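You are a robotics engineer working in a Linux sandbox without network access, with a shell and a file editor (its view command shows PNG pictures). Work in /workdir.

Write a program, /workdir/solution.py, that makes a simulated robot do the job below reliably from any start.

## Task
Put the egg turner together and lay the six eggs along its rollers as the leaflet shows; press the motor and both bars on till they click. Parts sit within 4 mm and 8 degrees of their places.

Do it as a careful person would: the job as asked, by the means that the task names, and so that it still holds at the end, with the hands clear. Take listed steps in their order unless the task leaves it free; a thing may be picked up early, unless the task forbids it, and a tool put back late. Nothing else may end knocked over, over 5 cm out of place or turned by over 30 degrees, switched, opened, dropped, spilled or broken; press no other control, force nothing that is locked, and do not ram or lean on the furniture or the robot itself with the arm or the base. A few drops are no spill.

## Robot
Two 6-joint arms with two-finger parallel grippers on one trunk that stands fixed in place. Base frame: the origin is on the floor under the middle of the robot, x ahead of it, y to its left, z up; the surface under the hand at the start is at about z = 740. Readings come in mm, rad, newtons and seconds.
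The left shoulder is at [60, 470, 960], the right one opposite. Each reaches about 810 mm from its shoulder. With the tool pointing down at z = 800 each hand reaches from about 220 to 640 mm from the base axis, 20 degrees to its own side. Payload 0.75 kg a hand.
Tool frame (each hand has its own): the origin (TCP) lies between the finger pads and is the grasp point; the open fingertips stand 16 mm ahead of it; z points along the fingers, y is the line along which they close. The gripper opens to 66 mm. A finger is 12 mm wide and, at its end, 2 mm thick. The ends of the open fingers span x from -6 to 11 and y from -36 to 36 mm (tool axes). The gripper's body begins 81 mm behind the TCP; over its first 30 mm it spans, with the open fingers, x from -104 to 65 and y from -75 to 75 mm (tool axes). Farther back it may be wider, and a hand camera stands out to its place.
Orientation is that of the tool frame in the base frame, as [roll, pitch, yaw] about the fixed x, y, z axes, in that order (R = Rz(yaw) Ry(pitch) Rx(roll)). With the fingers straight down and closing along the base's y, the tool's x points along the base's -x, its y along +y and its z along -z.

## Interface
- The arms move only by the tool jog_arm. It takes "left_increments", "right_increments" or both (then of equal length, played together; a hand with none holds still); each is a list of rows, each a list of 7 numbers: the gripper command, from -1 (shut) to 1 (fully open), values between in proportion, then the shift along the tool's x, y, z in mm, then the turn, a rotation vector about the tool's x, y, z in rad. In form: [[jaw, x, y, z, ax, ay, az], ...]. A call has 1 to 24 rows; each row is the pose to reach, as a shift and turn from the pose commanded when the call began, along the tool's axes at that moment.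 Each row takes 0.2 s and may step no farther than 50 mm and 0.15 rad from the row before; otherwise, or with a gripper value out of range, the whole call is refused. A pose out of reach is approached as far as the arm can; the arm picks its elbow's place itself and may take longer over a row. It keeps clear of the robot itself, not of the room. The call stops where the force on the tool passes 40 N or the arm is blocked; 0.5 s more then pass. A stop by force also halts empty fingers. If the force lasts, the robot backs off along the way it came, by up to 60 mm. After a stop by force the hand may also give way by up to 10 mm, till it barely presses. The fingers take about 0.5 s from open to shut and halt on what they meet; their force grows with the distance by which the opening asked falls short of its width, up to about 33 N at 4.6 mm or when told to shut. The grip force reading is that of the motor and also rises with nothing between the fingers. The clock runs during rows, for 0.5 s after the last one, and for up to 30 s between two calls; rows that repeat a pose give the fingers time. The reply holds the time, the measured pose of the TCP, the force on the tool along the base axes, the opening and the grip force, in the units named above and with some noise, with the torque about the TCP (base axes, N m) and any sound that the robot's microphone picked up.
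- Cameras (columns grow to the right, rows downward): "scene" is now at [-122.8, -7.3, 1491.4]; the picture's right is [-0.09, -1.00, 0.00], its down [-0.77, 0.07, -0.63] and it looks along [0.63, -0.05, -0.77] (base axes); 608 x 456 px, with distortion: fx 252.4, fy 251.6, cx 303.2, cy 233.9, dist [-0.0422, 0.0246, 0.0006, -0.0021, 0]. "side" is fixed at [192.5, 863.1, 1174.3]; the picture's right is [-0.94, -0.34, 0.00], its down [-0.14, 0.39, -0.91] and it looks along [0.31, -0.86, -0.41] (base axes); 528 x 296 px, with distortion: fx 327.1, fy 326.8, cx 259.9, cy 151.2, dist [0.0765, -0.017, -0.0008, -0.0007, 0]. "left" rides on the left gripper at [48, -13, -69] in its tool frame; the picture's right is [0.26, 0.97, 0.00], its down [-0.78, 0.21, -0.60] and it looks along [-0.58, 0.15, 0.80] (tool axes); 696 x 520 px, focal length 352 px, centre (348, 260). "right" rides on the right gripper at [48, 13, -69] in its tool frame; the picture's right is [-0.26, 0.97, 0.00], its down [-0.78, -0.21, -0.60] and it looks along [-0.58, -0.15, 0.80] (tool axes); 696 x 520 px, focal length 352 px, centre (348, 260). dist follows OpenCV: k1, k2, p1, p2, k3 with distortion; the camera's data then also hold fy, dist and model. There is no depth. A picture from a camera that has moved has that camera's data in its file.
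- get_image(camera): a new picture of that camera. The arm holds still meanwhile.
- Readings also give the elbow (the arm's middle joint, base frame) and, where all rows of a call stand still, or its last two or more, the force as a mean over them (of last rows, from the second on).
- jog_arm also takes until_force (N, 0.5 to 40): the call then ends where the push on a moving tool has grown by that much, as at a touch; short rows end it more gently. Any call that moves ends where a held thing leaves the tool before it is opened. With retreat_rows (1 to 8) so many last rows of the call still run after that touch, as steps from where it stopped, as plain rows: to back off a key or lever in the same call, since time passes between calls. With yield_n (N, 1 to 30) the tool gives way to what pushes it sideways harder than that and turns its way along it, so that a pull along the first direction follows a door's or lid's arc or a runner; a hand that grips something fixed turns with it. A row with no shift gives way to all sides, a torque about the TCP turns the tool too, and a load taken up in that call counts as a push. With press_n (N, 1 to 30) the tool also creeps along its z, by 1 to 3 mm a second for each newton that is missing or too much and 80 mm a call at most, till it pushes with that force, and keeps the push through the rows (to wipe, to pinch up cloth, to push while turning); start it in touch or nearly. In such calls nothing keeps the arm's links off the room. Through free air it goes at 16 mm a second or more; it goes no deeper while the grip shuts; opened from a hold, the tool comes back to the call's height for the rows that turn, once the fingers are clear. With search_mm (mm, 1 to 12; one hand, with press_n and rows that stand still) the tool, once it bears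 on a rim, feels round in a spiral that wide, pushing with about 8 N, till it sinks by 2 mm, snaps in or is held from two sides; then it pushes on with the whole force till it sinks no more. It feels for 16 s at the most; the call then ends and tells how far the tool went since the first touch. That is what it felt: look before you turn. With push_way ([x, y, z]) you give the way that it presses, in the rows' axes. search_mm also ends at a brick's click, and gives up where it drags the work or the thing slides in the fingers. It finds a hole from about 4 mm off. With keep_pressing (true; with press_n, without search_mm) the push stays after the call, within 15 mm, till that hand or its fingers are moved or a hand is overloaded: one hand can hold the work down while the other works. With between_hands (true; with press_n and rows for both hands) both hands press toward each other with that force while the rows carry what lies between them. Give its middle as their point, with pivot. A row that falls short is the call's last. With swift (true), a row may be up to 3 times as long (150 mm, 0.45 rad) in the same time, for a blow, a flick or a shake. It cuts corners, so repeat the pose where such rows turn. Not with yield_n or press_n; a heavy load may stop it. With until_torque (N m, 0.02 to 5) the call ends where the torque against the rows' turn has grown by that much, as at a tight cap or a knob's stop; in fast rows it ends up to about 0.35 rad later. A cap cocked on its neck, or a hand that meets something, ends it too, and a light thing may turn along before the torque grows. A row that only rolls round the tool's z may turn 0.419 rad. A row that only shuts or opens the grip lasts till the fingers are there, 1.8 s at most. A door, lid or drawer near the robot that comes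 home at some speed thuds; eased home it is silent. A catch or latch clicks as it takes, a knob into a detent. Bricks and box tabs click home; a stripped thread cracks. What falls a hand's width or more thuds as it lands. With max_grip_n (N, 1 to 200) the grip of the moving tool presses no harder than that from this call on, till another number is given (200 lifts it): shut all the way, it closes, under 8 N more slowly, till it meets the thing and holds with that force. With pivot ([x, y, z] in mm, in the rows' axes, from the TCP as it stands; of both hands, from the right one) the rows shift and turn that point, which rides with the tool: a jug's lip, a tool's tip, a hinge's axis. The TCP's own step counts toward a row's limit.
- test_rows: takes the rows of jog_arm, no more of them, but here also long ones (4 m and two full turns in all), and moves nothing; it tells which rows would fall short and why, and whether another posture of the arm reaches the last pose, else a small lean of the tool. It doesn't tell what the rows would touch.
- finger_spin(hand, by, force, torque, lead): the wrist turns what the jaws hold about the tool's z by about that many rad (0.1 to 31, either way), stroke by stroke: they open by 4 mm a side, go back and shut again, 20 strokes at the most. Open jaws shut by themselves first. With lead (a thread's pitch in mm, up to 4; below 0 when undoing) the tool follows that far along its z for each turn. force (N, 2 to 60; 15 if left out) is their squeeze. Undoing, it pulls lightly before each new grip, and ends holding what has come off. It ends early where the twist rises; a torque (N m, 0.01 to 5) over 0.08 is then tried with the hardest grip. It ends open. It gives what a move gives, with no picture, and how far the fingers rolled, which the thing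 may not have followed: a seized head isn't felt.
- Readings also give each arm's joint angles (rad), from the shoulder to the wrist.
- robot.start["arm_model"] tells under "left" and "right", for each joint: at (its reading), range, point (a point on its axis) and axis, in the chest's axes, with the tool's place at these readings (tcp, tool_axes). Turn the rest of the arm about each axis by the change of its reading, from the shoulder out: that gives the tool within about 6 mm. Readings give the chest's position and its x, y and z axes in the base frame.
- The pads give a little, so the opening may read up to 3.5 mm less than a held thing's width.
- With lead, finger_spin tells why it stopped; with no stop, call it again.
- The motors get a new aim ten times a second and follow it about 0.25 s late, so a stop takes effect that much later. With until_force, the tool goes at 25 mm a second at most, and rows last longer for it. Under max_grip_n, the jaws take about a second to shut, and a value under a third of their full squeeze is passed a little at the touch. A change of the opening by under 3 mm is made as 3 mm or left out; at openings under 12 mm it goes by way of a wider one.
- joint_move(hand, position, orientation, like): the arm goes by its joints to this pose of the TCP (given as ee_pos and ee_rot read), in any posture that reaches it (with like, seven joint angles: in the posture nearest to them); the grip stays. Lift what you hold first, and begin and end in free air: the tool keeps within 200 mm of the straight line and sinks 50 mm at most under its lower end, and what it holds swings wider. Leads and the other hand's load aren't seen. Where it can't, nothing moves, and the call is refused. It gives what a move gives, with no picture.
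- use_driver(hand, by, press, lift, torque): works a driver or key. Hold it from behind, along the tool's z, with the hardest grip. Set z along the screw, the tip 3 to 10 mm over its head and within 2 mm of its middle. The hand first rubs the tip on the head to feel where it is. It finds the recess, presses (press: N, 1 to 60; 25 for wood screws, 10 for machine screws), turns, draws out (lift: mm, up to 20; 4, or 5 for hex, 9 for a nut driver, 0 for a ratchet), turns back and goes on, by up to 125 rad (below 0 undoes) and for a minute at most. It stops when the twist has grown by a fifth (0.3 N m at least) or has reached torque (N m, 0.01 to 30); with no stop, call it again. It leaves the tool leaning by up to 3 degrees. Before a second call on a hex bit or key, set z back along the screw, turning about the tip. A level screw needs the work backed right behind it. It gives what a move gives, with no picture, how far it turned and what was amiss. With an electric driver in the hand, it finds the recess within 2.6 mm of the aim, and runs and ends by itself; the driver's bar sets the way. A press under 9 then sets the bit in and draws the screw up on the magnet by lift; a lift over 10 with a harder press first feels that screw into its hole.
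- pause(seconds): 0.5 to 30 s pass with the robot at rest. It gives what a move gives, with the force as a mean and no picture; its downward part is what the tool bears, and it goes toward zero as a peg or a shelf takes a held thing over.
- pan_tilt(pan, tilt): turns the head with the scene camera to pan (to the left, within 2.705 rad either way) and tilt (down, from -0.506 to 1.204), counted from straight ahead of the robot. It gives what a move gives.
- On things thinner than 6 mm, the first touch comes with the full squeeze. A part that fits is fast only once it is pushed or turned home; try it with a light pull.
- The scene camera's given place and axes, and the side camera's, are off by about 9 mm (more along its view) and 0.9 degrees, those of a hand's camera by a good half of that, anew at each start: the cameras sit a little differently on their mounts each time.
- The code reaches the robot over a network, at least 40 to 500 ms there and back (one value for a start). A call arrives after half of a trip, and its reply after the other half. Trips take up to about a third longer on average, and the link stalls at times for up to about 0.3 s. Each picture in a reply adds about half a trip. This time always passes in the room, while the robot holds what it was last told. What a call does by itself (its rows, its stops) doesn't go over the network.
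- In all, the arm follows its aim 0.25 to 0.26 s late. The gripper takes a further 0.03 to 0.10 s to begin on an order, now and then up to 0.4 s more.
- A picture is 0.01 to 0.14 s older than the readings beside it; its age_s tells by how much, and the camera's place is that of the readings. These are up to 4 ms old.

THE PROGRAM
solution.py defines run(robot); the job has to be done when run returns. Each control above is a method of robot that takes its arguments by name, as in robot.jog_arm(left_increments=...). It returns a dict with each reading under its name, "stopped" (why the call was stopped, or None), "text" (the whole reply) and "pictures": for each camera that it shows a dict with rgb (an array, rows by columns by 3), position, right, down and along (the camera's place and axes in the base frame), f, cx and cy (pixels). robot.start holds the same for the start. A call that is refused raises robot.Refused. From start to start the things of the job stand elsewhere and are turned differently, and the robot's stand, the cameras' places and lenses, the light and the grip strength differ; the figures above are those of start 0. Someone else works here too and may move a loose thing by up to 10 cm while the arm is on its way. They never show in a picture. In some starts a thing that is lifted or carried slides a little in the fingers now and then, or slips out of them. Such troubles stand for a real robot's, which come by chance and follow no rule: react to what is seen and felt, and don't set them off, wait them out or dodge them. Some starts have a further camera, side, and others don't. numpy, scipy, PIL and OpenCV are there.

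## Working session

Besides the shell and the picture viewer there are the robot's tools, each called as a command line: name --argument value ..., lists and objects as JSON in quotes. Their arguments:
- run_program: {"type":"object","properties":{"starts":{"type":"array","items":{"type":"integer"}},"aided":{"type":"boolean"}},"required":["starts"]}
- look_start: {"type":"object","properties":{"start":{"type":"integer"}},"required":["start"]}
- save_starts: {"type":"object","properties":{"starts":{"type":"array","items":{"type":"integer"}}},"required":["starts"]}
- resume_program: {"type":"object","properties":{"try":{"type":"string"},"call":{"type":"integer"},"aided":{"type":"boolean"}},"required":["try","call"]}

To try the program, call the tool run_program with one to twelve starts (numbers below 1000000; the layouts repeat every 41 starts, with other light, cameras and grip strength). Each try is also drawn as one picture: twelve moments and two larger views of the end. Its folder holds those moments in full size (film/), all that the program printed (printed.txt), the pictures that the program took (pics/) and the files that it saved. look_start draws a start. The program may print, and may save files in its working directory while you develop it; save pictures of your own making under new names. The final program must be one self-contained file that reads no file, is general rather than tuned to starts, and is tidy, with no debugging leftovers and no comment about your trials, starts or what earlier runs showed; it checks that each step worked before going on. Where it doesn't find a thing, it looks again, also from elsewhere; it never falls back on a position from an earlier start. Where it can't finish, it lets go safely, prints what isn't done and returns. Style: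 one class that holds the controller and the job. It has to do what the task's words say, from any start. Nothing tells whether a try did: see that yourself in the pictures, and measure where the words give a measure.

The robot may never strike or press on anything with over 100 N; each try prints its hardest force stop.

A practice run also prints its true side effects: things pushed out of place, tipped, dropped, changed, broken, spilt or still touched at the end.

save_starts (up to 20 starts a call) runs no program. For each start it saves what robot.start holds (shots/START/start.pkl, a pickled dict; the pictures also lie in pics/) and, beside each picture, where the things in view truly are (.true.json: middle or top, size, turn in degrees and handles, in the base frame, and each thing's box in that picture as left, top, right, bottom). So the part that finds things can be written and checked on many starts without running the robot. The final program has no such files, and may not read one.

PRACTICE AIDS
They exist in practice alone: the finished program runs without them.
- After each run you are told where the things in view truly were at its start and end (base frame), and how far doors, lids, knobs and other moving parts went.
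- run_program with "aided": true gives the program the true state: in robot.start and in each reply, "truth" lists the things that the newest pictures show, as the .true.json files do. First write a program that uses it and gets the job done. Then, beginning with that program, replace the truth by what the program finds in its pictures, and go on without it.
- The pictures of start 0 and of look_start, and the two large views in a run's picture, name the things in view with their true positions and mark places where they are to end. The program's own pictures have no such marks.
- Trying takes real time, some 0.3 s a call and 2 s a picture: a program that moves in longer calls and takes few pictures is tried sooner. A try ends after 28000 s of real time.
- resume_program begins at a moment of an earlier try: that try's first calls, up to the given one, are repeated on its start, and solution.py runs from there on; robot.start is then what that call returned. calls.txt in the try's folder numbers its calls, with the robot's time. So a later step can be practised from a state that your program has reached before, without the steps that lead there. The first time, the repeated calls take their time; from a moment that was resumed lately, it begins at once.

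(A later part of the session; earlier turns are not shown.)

```bash
cd /workdir && ls && wc -l src/*.py devhook.py && cat build.py && cat devhook.py
```

```text
__pycache__
ba1.py
ba3.pkl
build.py
cal1.pkl
cal1.py
cal2.py
cal3.py
ck.py
cs.py
devhook.py
devlib.py
dt.py
dv.py
ed.py
eg.py
exp1.py
exp2.py
fing0.py
fing1.pkl
fing1.py
fing2.pkl
fing2.py
fing3.pkl
fing3.py
fm.py
fr1.pkl
fr1.py
fr2.pkl
fr2.py
fr2b.pkl
fr3.py
fr4.pkl
fr4.py
gb.py
geo.py
js1.py
js2.py
js3.py
js4.py
js5.py
kin.py
ld.py
lf.py
lg.sh
lib.py
mont.py
nb.py
old
or2.py
or3.py
ortho.py
ov.py
pics
plot.py
pm1.py
pm2.py
pm3.py
pr.py
pt.py
runs
rv.py
s1.pkl
s2.pkl
shots
show.py
sm.py
solution.py
src
st.py
start0
t1.py
t2.py
t3.py
t4.py
t5.py
t6.py
tf.py
tp.py
truth.py
v
why.py
x_probe.py
x_short.py
   161 src/a_math.py
   122 src/b_shape.py
   137 src/c_vision.py
   140 src/d_models.py
    67 src/e_colour.py
   119 src/f_kinds.py
   250 src/g_ground.py
   166 src/h_plan.py
   341 src/m_arm.py
   447 src/n_job.py
     4 src/z_run.py
   106 devhook.py
  2060 total
import glob,sys
def text(): return ''.join(open(f).read() for f in sorted(glob.glob('/workdir/src/*.py')))
open('/workdir/lib.py','w').write(text())
if len(sys.argv)>1:
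    t=text()
    if sys.argv[1]=='dev': t+='\n\n'+open('/workdir/devhook.py').read()
    for f in sys.argv[2:]: t+='\n\n'+open(f).read()
    open('/workdir/solution.py','w').write(t)
# ---- dev hook
import re, os, pickle, time, traceback, copy
np.set_printoptions(precision=1, suppress=True, linewidth=200)
_ALL = {k.name: k for k in (*KINDS, FRAME_KIND, HOLDERS_KIND)}
_L = dict(calls=0, views=[], fits=[], t=0, log=open('log.txt', 'w'), depth=0)
def _log(*a): print('  ' * _L['depth'] + ' '.join(map(str, a)), file=_L['log'], flush=True)
class _Robot:
    def __init__(s, r): s.r = r; s.start = r.start; s.Refused = r.Refused
    def __getattr__(s, n):
        f = getattr(s.r, n)
        def g(**k):
            _L['calls'] += 1
            rep = f(**k); _L['t'] = rep.get('t', _L['t']); _L['truth'] = rep.get('truth') or _L.get('truth')
            if n != 'get_image':
                h = 'left' if 'left_increments' in k or k.get('hand') == 'left' else 'right'
                lines = [l for l in rep['text'].split('\n') if not re.match(r'(t:|(left|right)(_| joints allow)|chest|head|stopped)', l)]
                _log('#%d' % _L['calls'], n, h[0], len(k.get(h + '_increments', ())), 'F', np.array(rep.get(h + '_mean force', rep[h + '_ft_force'])), 'w', rep[h + '_grip_width'], rep[h + '_grasp_force'], (rep['stopped'] or '')[:110], ' | '.join(lines)[:200])
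            return rep
        return g
def _things(e): return [dict(kind=t.kind.name, **{k: copy.deepcopy(v) for k, v in vars(t).items() if k not in ('kind', 'drawn')}) for t in e.things]
def _dump(e, name):
    st = {k: v for k, v in vars(e).items() if k not in ('robot', 'things', 'arms') and not callable(v)}
    pickle.dump(dict(st=st, things=_things(e), arms={h: {k: v for k, v in vars(a).items() if k != 'held'} for h, a in e.arms.items()}, calls=_L['calls']), open(name, 'wb'))
def _restore(e, name):
    d = pickle.load(open(name, 'rb')); vars(e).update(d['st']); _L['calls'] = d['calls']
    e.things = []
    for t in d['things']:
        n = thing_of(_ALL[t['kind']], t['at']); vars(n).update({k: v for k, v in t.items() if k != 'kind' and not (k == 'tried' and len(v) != len(n.tried))}); e.things.append(n)
    for h, a in d['arms'].items(): vars(e.arms[h]).update(a)
def _short(x):
    if isinstance(x, np.ndarray) and x.shape == (4, 4): return '<%s t%d>' % (x[:3, 3], np.degrees(np.arccos(np.clip(-x[2, 2], -1, 1))))
    if isinstance(x, np.ndarray): return str(x) if x.size < 8 else 'arr'
    if isinstance(x, Record):
        if hasattr(x, 'grasp'): return 'move(%s %s %s g%d c%.1f pick%.1f o%.0f place%.1f l%.1f)' % (x.hand, _short(x.thing), x.goal[:3, 3], x.grasp, x.cost, x.pick.cost, x.pick.opening, x.place.cost, x.place.lift)
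        if hasattr(x, 'kind'): return '%s%s' % (x.kind.name, x.at[:3, 3])
        if hasattr(x, 'rgb'): return 'V%d' % x.n
        if hasattr(x, 'name'): return x.name
        if hasattr(x, 'tool'): return 'way(%s c%.1f o%.0f l%.1f)' % (_short(x.tool), x.cost, x.opening, x.lift)
        return 'rec'
    if isinstance(x, (list, tuple)): return '[' + ','.join(map(_short, x)) + ']'
    return '%.2f' % x if isinstance(x, float) else str(x)
def _trace(name):
    f = getattr(EggTurner, name)
    def g(s, *a, **k):
        _log(name, *map(_short, a), '(t=%.0f)' % _L['t'] if _L['depth'] < 2 else '')
        _L['depth'] += 1
        try:
            r = f(s, *a, **k)
            if name in ('glide', 'travel'): d = offset(a[1], s.tool(a[0])); _log('miss', d[:3], d[3:] * 1000)
            elif r is not None: _log('->', _short(r))
            return r
        except Trouble as t:
            _log('!!', t); raise
        finally: _L['depth'] -= 1
    setattr(EggTurner, name, g)
for _n, _f in list(vars(EggTurner).items()):
    if callable(_f) and not isinstance(_f, staticmethod) and _n not in ('__init__', 'take_readings', 'tool', 'play', 'follow', 'ground', 'bulk', 'others', 'look', 'vantage', 'solve_arms', 'calibrate_mount', 'park', 'rise', 'set_frame', 'swing', 'go', 'parts', 'undone', 'clicked', 'check_grip', 'free_hands', 'draw_up', 'take_aim', 'forget', 'way_down', 'work', 'advance', 'resting', 'pose_for', 'joints_for', 'above', 'correct', 'allowed'): _trace(_n)
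_look = EggTurner.look
def _look2(s, hand):
    v = _look(s, hand); v.n = len(_L['views']); a = s.arms[hand]
    _L['views'].append(dict(hand=hand, camera=v.camera, mount=a.mount, opening=a.opening, rgb=cv2.imencode('.png', v.rgb)[1], things=_things(s), read=v.read, call=_L['calls'], held=a.held and a.held.thing.kind.name, table=a.table, truth=_L.get('truth')))
    _log('look V%d' % v.n); return v
EggTurner.look = _look2
_refit = refit
def refit(own, at, views, others, *a, **k):
    r = _refit(own, at, views, others, *a, **k); d = offset(at, r.at)
    names = {id(x.model): n for n, x in _ALL.items()}
    _L['fits'].append(dict(kind=own.name, start=at, at=r.at, views=[v.n for v in views], score=r.score, count=r.count, args=a, others=[(names[id(m)], p) for m, p in others]))
    _log('refit F%d' % (len(_L['fits']) - 1), own.name, 'V%d' % views[-1].n, 's%.2f n%d' % (r.score, r.count), d[:3], np.degrees(d[3:])); return r
refit.__wrapped__ = _refit
_axis = true_axis
def true_axis(own, at, views, others):
    r = _axis(own, at, views, others); _log('AXIS', r[:3, 3], 'down %.0f -> %.0f' % tuple(-np.degrees(np.arcsin([at[2, 0], r[2, 0]]))), 'yaw %.0f' % np.degrees(np.arctan2(r[1, 0], r[0, 0])), _tr(own, r)); return r
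def _tr(own, at):
    key = {'egg': 'pullet', 'wide bar': 'wide', 'narrow bar': 'narrow'}.get(own.name, own.name)
    ts = [t for t in _L.get('truth') or [] if key in t['name']]
    if not ts: return ''
    t = min(ts, key=lambda t: np.linalg.norm(t['centre'] - at[:3, 3]))
    h = t['foot_top_z'][1] - t['foot_top_z'][0]; c = abs(np.cos(np.radians(t['tilt']))); s = np.sqrt(1 - c * c)
    p = np.linspace(0, min(s, .7), 300); H = 39.4 * (c + np.sqrt(np.maximum(s * s - p * p, 0))) + 53 * p
    return 'TRUE %s yaw %d tilt %d' % ([int(x) for x in t['centre']], t['yaw'], t['tilt']) + (' pitch %.0f' % np.degrees(np.arcsin(p[np.argmin(abs(H[:np.argmax(H) + 1] - h))])) if own is EGG else '')
_see = EggTurner.see_part
def _see2(s, thing, views, slack):
    r = _see(s, thing, views, slack); _log('SEEN', r, _short(thing), 'x', thing.at[:3, 0].round(2).tolist(), 'seat', thing.seat, _tr(thing.kind, thing.at)); return r
EggTurner.see_part = _see2
_plan = plan
def plan(own, things, *a):
    e = _L['e']; _dump(e, 'state%d.pkl' % _L['calls'])
    m = _plan(own, things, *a); _log('PLAN at call', _L['calls'], own.name, _short(m)); return m
_sa = EggTurner.solve_arms
def _sa2(s, sg):
    r = _sa(s, sg)
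    if len(sg) > 10: _log('SOLVE', len(sg), r[0][:3, 3], r[1][:3, 3], [(a.zero * 1000, a.base) for a in s.arms.values()], 'res', np.median([np.linalg.norm(x.weight @ offset(r[x.target], s.pose_for(x.hand, x.read) @ s.arms[x.hand].mount @ x.at)) for x in sg]).round(1))
    return r
EggTurner.solve_arms = _sa2
def run(robot):
    e = _L['e'] = EggTurner(_Robot(robot)); t0 = time.process_time()
    try:
        if os.path.exists('/workdir/resume.txt'):
            _restore(e, open('/workdir/resume.txt').read().strip())
        e.work()
    except Exception:
        _log(traceback.format_exc()); print(traceback.format_exc()[-250:])
    finally:
        print('calls', _L['calls'], 'views', len(_L['views']), 't', _L['t'], 'cpu %.0f' % (time.process_time() - t0))
        pickle.dump(dict(views=_L['views'], fits=_L['fits'], things=_things(e)), open('data.pkl', 'wb'))
```

```bash
cd /workdir && cat src/a_math.py src/b_shape.py src/c_vision.py
```

```text
from functools import lru_cache
from itertools import product

import cv2
import numpy as np
from scipy.optimize import least_squares
from scipy.spatial import ConvexHull
from scipy.spatial.transform import Rotation

X, Y, Z = np.eye(3)
TABLE = 740.0


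class Record:
    """A bundle of named values."""

    def __init__(self, **values):
        vars(self).update(values)


class Trouble(Exception):
    """A step did not work out."""


class Lost(Trouble):
    """Something has to be looked for anew."""


# ---------------------------------------------------------------- poses (4 x 4, mm)

def unit(v):
    return v / (np.linalg.norm(v, axis=-1, keepdims=True) + 1e-12)


def pose(place=(0, 0, 0), axes=None):
    out = np.eye(4)
    out[:3, 3] = place
    if axes is not None:
        out[:3, :3] = axes
    return out


def spin(vector):
    return cv2.Rodrigues(np.asarray(vector, float))[0]


def turn_of(axes):
    return Rotation.from_matrix(axes[:3, :3]).as_rotvec()


def screw(step):
    return pose(step[:3], spin(step[3:]))


def inverse(at):
    return pose(-at[:3, :3].T @ at[:3, 3], at[:3, :3].T)


def apply(at, points):
    return points @ at[:3, :3].T + at[:3, 3]


def shifted(at, by):
    return pose(at[:3, 3] + by, at[:3, :3])


def nudged(at, step):
    """Shift a pose and turn it about its own origin, both along the outer axes."""
    return pose(at[:3, 3] + step[:3], spin(step[3:]) @ at[:3, :3])


def offset(start, end):
    """The step that nudges start onto end."""
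    return np.r_[end[:3, 3] - start[:3, 3], turn_of(end[:3, :3] @ start[:3, :3].T)]


def along(axis, up=Z):
    """Axes whose x is axis and whose z is as near to up as that allows."""
    axis = unit(np.asarray(axis, float))
    side = np.cross(up, axis)
    side = unit(side if np.linalg.norm(side) > 1e-6 else np.cross(axis, X if abs(axis[0]) < 0.9 else Y))
    return np.c_[axis, side, np.cross(axis, side)]


# ---------------------------------------------------------------- arm kinematics

LOWEST = np.array([-3.05, -1.81, 0.21, -3.05, 0.05, -3.05])
HIGHEST = np.array([3.05, 1.22, 3.1, 3.05, 2.19, 3.05])
WORK_LOWEST = np.array([-1.0, -1.0, 0.45, -1.6, 0.3, -2.85])
WORK_HIGHEST = np.array([1.7, 1.21, 2.7, 1.6, 2.05, 2.85])
SHOULDER = {"left": np.array([60.0, 470, 960]), "right": np.array([60.0, -470, 960])}
MIRROR = {"left": np.array([-1, 1, 1, -1, 1, -1]), "right": np.ones(6)}
UPPER_ARM, FOREARM, HAND_LENGTH = np.array([60.0, 0, 300]), 300.0, 199.7


def forward(hand, joints):
    q = joints * MIRROR[hand]
    upper = spin(Z * q[0]) @ spin(Y * q[1])
    fore = upper @ spin(Y * q[2])
    tool = fore @ spin(Z * q[3]) @ spin(Y * q[4]) @ spin(Z * q[5])
    return pose(SHOULDER[hand] + upper @ UPPER_ARM + fore[:, 2] * FOREARM + tool[:, 2] * HAND_LENGTH, tool)


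def backward(hand, tools):
    """Elbow-up joint angles for one tool pose or a stack of them; NaN where out of reach."""
    wrist = tools[..., :3, 3] - tools[..., :3, 2] * HAND_LENGTH - SHOULDER[hand]
    span, upper = np.linalg.norm(wrist, axis=-1), np.linalg.norm(UPPER_ARM)
    yaw = np.arctan2(wrist[..., 1], wrist[..., 0])
    dip = np.arccos(wrist[..., 2] / span)
    with np.errstate(invalid="ignore"):
        shoulder = dip - np.arccos((upper ** 2 + span ** 2 - FOREARM ** 2) / (2 * upper * span))
        fore = dip + np.arccos((FOREARM ** 2 + span ** 2 - upper ** 2) / (2 * FOREARM * span))
    shoulder = shoulder - np.arctan2(UPPER_ARM[0], UPPER_ARM[2])
    cy, sy, cf, sf = np.cos(yaw), np.sin(yaw), np.cos(fore), np.sin(fore)
    rows = [np.stack(r, -1) for r in ((cy * cf, sy * cf, -sf), (-sy, cy, 0 * cy), (cy * sf, sy * sf, cf))]
    m = np.stack(rows, -2) @ tools[..., :3, :3]
    wrist_joints = (np.arctan2(m[..., 1, 2], m[..., 0, 2]), np.arccos(np.clip(m[..., 2, 2], -1, 1)),
                    np.arctan2(m[..., 2, 1], -m[..., 2, 0]))
    return np.stack([yaw, shoulder, fore - shoulder, *wrist_joints], -1) * MIRROR[hand]


def jacobian(hand, joints):
    """How the tool moves (mm, rad) for each joint."""
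    now = forward(hand, joints)
    return np.array([offset(now, forward(hand, joints + 1e-5 * e)) / 1e-5 for e in np.eye(6)]).T


def pose_for(arm, joints):
    """Where the tool truly is at these readings of the joints."""
    return shifted(forward(arm.hand, joints + arm.zero), arm.base)


def joints_for(arm, tools):
    """What the joints read with the tool truly at a pose, or at each of several."""
    return backward(arm.hand, pose(-arm.base) @ tools) - arm.zero


def strain(arm, tools):
    """How awkward tool poses are for an arm; infinite where it cannot work."""
    q = joints_for(arm, tools)
    room = np.minimum(q - WORK_LOWEST, WORK_HIGHEST - q)
    with np.errstate(invalid="ignore"):
        cost = (np.maximum(1 - room / [0.3, 0.12, 0.3, 0.5, 0.3, 0.5], 0) ** 2 * [1, 2, 1, 1, 1, 1]).sum(-1)
        return np.where((room > 0).all(-1), cost + 0.1 * q[..., 3] ** 2, np.inf)


def wobble(arm, tools):
    """Strain for fine work: a nearly straight elbow also magnifies the scatter of the arm's aim."""
    bend = joints_for(arm, tools)[..., 2] - np.arctan2(UPPER_ARM[0], UPPER_ARM[2])
    return strain(arm, tools) + np.nan_to_num(0.3 / np.tan(np.clip(bend, 0.2, np.pi / 2)) ** 2)


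SOFTNESS = np.array([0.8, 4, 4, 1.2, 5, 2.3]) / 1000  # a joint's friction is all there after so long a move


def lag(hand, joints, sense):
    """How far the joints rest beyond their command, by sag and by friction against the sense of their last motion."""
    reach = np.linalg.norm(forward(hand, joints)[:2, 3] - SHOULDER[hand][:2])
    band = np.array([2.8, 1 + 0.035 * reach, 7, 3.2, 3.7, 4.7])
    sag = np.array([0, max(3, 0.025 * reach - 7.5) + band[1], 5.5 * np.sin(joints[1] + joints[2]), 0, 1.3, 0])
    return (sag - band * sense) / 1000


# ---------------------------------------------------------------- shapes made of convex pieces

MOST_FACES = 16


def convex(corners, step=2.5):
    """A convex piece: its face planes, and points along its edges with the two faces that meet there."""
    corners = np.asarray(corners, float)
    hull = ConvexHull(corners)
    edges = []
    for a, (face, others) in enumerate(zip(hull.simplices, hull.neighbors)):
        for k, b in enumerate(others):
            normals = hull.equations[[a, b], :3]
            if a < b and normals[0] @ normals[1] < 0.97:
                start, end = corners[np.sort(np.delete(face, k))]
                count = max(1, int(np.linalg.norm(end - start) / step + 0.37))
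                edges += [(start + (end - start) * (i + 0.5) / count, unit(end - start), *normals) for i in range(count)]
    return Record(corners=[corners], planes=[np.unique(hull.equations.round(5), axis=0)],
                  edges=np.array(edges), rims=np.zeros((0, 2, 3)), walls=np.zeros((0, 9)))


def box(xs, ys, zs):
    return convex(list(product(xs, ys, zs)))


def circle(at, place, radius, step=2.0):
    angles = np.linspace(0, 2 * np.pi, max(12, int(2 * np.pi * radius / step + 0.37)), endpoint=False)
    out = np.c_[0 * angles, np.cos(angles), np.sin(angles)]
    return np.stack([apply(at, out * radius + X * place), np.cross(X, out) @ at[:3, :3].T], 1)


def lathe(profile, at=np.eye(4), rims=(), smooth=False, step=2.0):
    """A body of revolution about the x axis of at. Profile and extra rims are (x, radius) pairs."""
    profile = np.array(profile, float)
    around = np.linspace(0, 2 * np.pi, MOST_FACES - 2, endpoint=False)
    out = np.c_[0 * around, np.cos(around), np.sin(around)]
    piece = Record(corners=[], planes=[], edges=np.zeros((0, 4, 3)), walls=[])
    for (x0, r0), (x1, r1) in zip(profile, profile[1:]):
        if x1 > x0:
            piece.corners.append(apply(at, np.r_[out * r0 + X * x0, out * r1 + X * x1]))
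            piece.planes.append(np.unique(ConvexHull(piece.corners[-1]).equations.round(4), axis=0))
            count = max(1, int(np.hypot(x1 - x0, r1 - r0) / step + 0.37))
            for share in (np.arange(count) + 0.5) / count:
                middle = apply(at, X * (x0 + (x1 - x0) * share))
                piece.walls.append([*middle, *at[:3, 0], r0 + (r1 - r0) * share, (r1 - r0) / (x1 - x0), 0])
    rings = [circle(at, *rim) for rim in [*rims, *([] if smooth else profile)]]
    piece.rims, piece.walls = np.concatenate([np.zeros((0, 2, 3)), *rings]), np.array(piece.walls)
    return piece


def upright(x, y, z=0):
    return pose((x, y, z), along(Z, -X))


def solids_of(corners, planes):
    faces = np.tile([0.0, 0, 0, -1e3], (len(planes), max(map(len, planes)), 1))
    for slot, own in zip(faces, planes):
        slot[:len(own)] = own
    middles = np.array([(c.min(0) + c.max(0)) / 2 for c in corners])
    radii = np.array([np.linalg.norm(c - m, axis=1).max() for c, m in zip(corners, middles)])
    return Record(faces=faces, middles=middles, radii=radii)


def shape(*pieces, marks=()):
    """Join pieces; edges that a neighbouring piece continues flush are no edges of the whole."""
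    corners = [c for piece in pieces for c in piece.corners]
    solids = solids_of(corners, [p for piece in pieces for p in piece.planes])
    edges = np.concatenate([piece.edges for piece in pieces])
    if len(edges):
        at, first, second = edges[:, 0], edges[:, 2], edges[:, 3]
        one, other, both = (distance(solids, at + 0.3 * unit(way)) < 0
                            for way in (first - second, second - first, first + second))
        edges = edges[((one == other) & ~both) | ((one != other) & both)]
    lines = np.concatenate([edges[:, :2], *[piece.rims for piece in pieces], *marks])
    return Record(solids=solids, lines=lines, walls=np.concatenate([piece.walls for piece in pieces]),
                  corners=np.concatenate(corners), hulls=corners)


def distance(solids, points, beyond=30.0):
    """How far each point lies outside the solids (never overestimated, capped at beyond)."""
    gaps = np.linalg.norm(points[:, None] - solids.middles, axis=2) - solids.radii
    point, solid = np.nonzero(gaps < beyond)
    faces = solids.faces[solid]
    out = np.full(len(points), beyond)
    depth = (np.einsum("nmk,nk->nm", faces[..., :3], points[point]) + faces[..., 3]).max(1)
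    np.minimum.at(out, point, np.maximum(depth, gaps[point, solid]))
    return out


def hidden(solids, eye, points, skin=0.25):
    """Which points have a solid between them and the eye."""
    rays, to_middle = unit(points - eye), solids.middles - eye
    aside = (to_middle ** 2).sum(1) - (rays @ to_middle.T) ** 2
    point, solid = np.nonzero(aside < solids.radii ** 2)
    faces = solids.faces[solid]
    at_eye = (solids.faces[..., :3] @ eye + solids.faces[..., 3])[solid] + skin
    at_point = np.einsum("nmk,nk->nm", faces[..., :3], points[point]) + faces[..., 3] + skin
    cross = at_point / (at_point - at_eye + 1e-9)
    enter = np.where(at_point > 0, np.where(at_eye > 0, 2, cross), 0).max(1)
    leave = np.where((at_point <= 0) & (at_eye > 0), cross, 1).min(1)
    out = np.zeros(len(points), bool)
    out[point[enter < leave]] = True
    return out


def outline(model, eye):
    """Points and directions of all the lines that a shape shows to an eye, hidden ones included."""
    middle, axis, radius, slope = model.walls[:, :3], model.walls[:, 3:6], model.walls[:, 6:7], model.walls[:, 7:8]
    ahead = ((eye - middle) * axis).sum(1, keepdims=True)
    toward = eye - middle - ahead * axis
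    cos = (radius + slope * ahead) / (np.linalg.norm(toward, axis=1, keepdims=True) + 1e-9)
    grazed = np.abs(cos[:, 0]) < 1
    toward, sin = unit(toward), np.sqrt(1 - np.minimum(cos ** 2, 1))
    lines = [model.lines]
    for side in (-1, 1):
        out = cos * toward + side * sin * np.cross(axis, toward)
        points = middle + radius * out
        lines.append(np.stack([points, unit(np.cross(out - slope * axis, points - eye))], 1)[grazed])
    lines = np.concatenate(lines)
    return lines[:, 0], lines[:, 1]


# ---------------------------------------------------------------- fitting shapes to pictures

FOCAL, CENTRE, SIZE = 352.0, np.array([348.0, 260.0]), (696, 520)


def pixels(points):
    return points[..., :2] / np.maximum(points[..., 2:], 1.0) * FOCAL + CENTRE


def sample(image, spots):
    spots = np.ascontiguousarray(spots, np.float32)
    flat = spots if spots.ndim == 3 else spots[:, None]
    values = cv2.remap(image, flat, None, cv2.INTER_LINEAR, borderMode=cv2.BORDER_REPLICATE)
    return values if spots.ndim == 3 else values[:, 0]


def slopes(image, blur):
    image = cv2.GaussianBlur(image, (0, 0), blur)
    return cv2.Sobel(image, cv2.CV_32F, 1, 0, scale=1 / 8), cv2.Sobel(image, cv2.CV_32F, 0, 1, scale=1 / 8)


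@lru_cache(maxsize=6)
def view_slopes(view, colour):
    """The slopes of a picture, or of one colour's map in it."""
    if colour:
        return slopes(colour_map(view, colour) * 100, 1.2)
    return slopes(np.sqrt(view.rgb.astype(np.float32) + 10) * 16, 0.8)


def rimmed(mask):
    return np.pad(mask[2:-2, 2:-2], 2, constant_values=1)


def silhouette(model, seen, grow=0):
    """The mask of a shape whose pose in the camera's axes is seen."""
    mask = np.zeros(SIZE[::-1], np.uint8)
    for hull in model.hulls:
        points = apply(seen, hull)
        front, back = points[points[:, 2] > 2], points[points[:, 2] <= 2]
        if len(front):
            share = (front[:, None, 2:] - 2) / (front[:, None, 2:] - back[:, 2:])
            cut = (front[:, None] + share * (back - front[:, None])).reshape(-1, 3)
            polygon = cv2.convexHull(pixels(np.r_[front, cut]).astype(np.float32))
            cv2.fillConvexPoly(mask, np.round(polygon * 8).astype(np.int32), 1, shift=3)
    return cv2.dilate(mask, np.ones((2 * grow + 1,) * 2, np.uint8)) if grow else mask


def contour(model, at, view, others=(), most=900):
    """The visible line points of a shape: in its own axes, in pixels, and their normals in the picture."""
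    seen = inverse(view.camera) @ at
    eye = inverse(seen)[:3, 3]
    points, ways = outline(model, eye)
    ahead = apply(seen, points)
    spots = pixels(ahead)
    ways = pixels(ahead + 0.1 * ways @ seen[:3, :3].T) - spots
    column, row = np.clip(spots.round().astype(int), 0, np.array(SIZE) - 1).T
    index = np.nonzero((ahead[:, 2] > 10) & (view.blocked[row, column] == 0)
                       & (np.linalg.norm(ways, axis=1) * ahead[:, 2] > 0.02 * FOCAL))[0]
    index = index[::len(index) // (2 * most) + 1]
    index = index[~hidden(model.solids, eye, points[index])]
    for other, other_at in others:
        index = index[~hidden(other.solids, apply(inverse(other_at), view.camera[:3, 3]),
                              apply(inverse(other_at) @ at, points[index]), skin=-0.5)]
    return Record(index=index, points=points[index], spots=spots[index], depth=ahead[index, 2],
                  normals=unit(ways[index])[:, ::-1] * [1, -1], eye=eye, seen=seen)


def outward(model, line):
    """+1 or -1 where a line point lies on the silhouette and its normal points out or in, else 0."""
    aside = 0.9 * line.normals @ line.seen[:2, :3]
    hits = [hidden(model.solids, line.eye, line.eye + 4 * (line.points + side * aside - line.eye), 0) for side in (-1, 1)]
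    return hits[0].astype(int) - hits[1]


def edge_profiles(view, line, reach, colour, signs):
    """Edge strength along each normal, and where its peaks lie."""
    steps = np.arange(-reach - 1, reach + 2)
    path = line.spots[:, None] + line.normals[:, None] * steps[:, None]
    beside = line.normals[:, None, ::-1] * [1, -1]
    across = 0
    for shift in (-1.5, 0, 1.5):
        dx, dy = (sample(s, path + shift * beside).reshape(*path.shape[:2], -1) for s in view_slopes(view, colour))
        across = across + (dx * line.normals[:, None, :1] + dy * line.normals[:, None, 1:]) / 3
    strength = np.maximum(-signs[:, None] * across[..., 0], 0) if colour else np.linalg.norm(across, axis=2)
    before, middle, after = strength[:, :-2], strength[:, 1:-1], strength[:, 2:]
    peak = (middle >= before) & (middle > after) & (middle > 1.2) & (sample(view.blocked, path[:, 1:-1]) == 0)
    where = steps[1:-1] + 0.5 * (before - after) / np.minimum(before - 2 * middle + after, -1e-6)
    return np.where(peak, where, 0), np.where(peak, np.minimum(middle / 8, 1), 0)


def matches(where, strength, expected, spread):
    """Softly assign each line point to the edges near its expected offset."""
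    odds = strength * np.exp(-0.5 * ((where - expected[:, None]) / spread) ** 2)
    total = odds.sum(1)
    return (odds * where).sum(1) / (total + 1e-9), total / (total + 0.25)


def fit(model, at, views, loose, reaches=(12, 5, 3), others=(), colour=None, axes=np.eye(3), prior=None):
    """Move a shape onto its edges in pictures. Loose says how far (mm, rad) it may be from prior along axes.

    With a colour, only the silhouette in that colour's map counts. The result holds the pose, the share of the
    visible lines that found an edge (score) and lie right on it (sharp), their number, and what they tell of the pose.
    """
    prior = at if prior is None else prior
    turn = np.kron(np.eye(2), axes)
    stiffness = turn @ np.diag(1 / np.square(loose)) @ turn.T
    result = Record(at=at, score=0.0, sharp=0.0, count=0, information=np.zeros((6, 6)))
    for reach in reaches:
        lines = []
        for view in views:
            line = contour(model, at, view, others, 900 // len(views))
            signs = outward(model, line) if colour and len(line.index) else np.ones(len(line.index))
            keep = signs != 0
            if keep.sum() >= 8:
                line = Record(points=line.points[keep], spots=line.spots[keep], normals=line.normals[keep])
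                profiles = edge_profiles(view, line, reach, colour, signs[keep])
                lines.append((line.points, line.spots, line.normals, np.tile(view.camera, (keep.sum(), 1, 1)), *profiles))
        if not lines:
            return result
        points, spots, normals, cameras, where, strength = map(np.concatenate, zip(*lines))
        for spread in np.geomspace(reach / 1.6, max(reach / 4, 0.8), 6):
            world = apply(at, points)
            ahead = np.einsum("nij,ni->nj", cameras[:, :3, :3], world - cameras[:, :3, 3])
            now = ((pixels(ahead) - spots) * normals).sum(1)
            target, weight = matches(where, strength, now, spread)
            push = np.c_[normals, -(normals * ahead[:, :2]).sum(1) / ahead[:, 2]] * FOCAL / ahead[:, 2:]
            push = np.einsum("nij,nj->ni", cameras[:, :3, :3], push)
            rates = np.c_[push, np.cross(world - at[:3, 3], push)]
            information = rates.T @ (rates * weight[:, None]) / (4 + spread ** 2)
            pull = rates.T @ (weight * (target - now)) / (4 + spread ** 2)
            at = nudged(at, np.linalg.solve(information + stiffness, 1.3 * pull + stiffness @ offset(at, prior)))
        miss, strong = np.abs(where - now[:, None]), np.minimum(strength / 0.3, 1)
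        result = Record(at=at, score=(strong * (miss < 1.3)).max(1).mean(), count=len(miss), information=information,
                        sharp=(strong * np.exp(-2 * miss ** 2)).max(1).mean())
    return result
```

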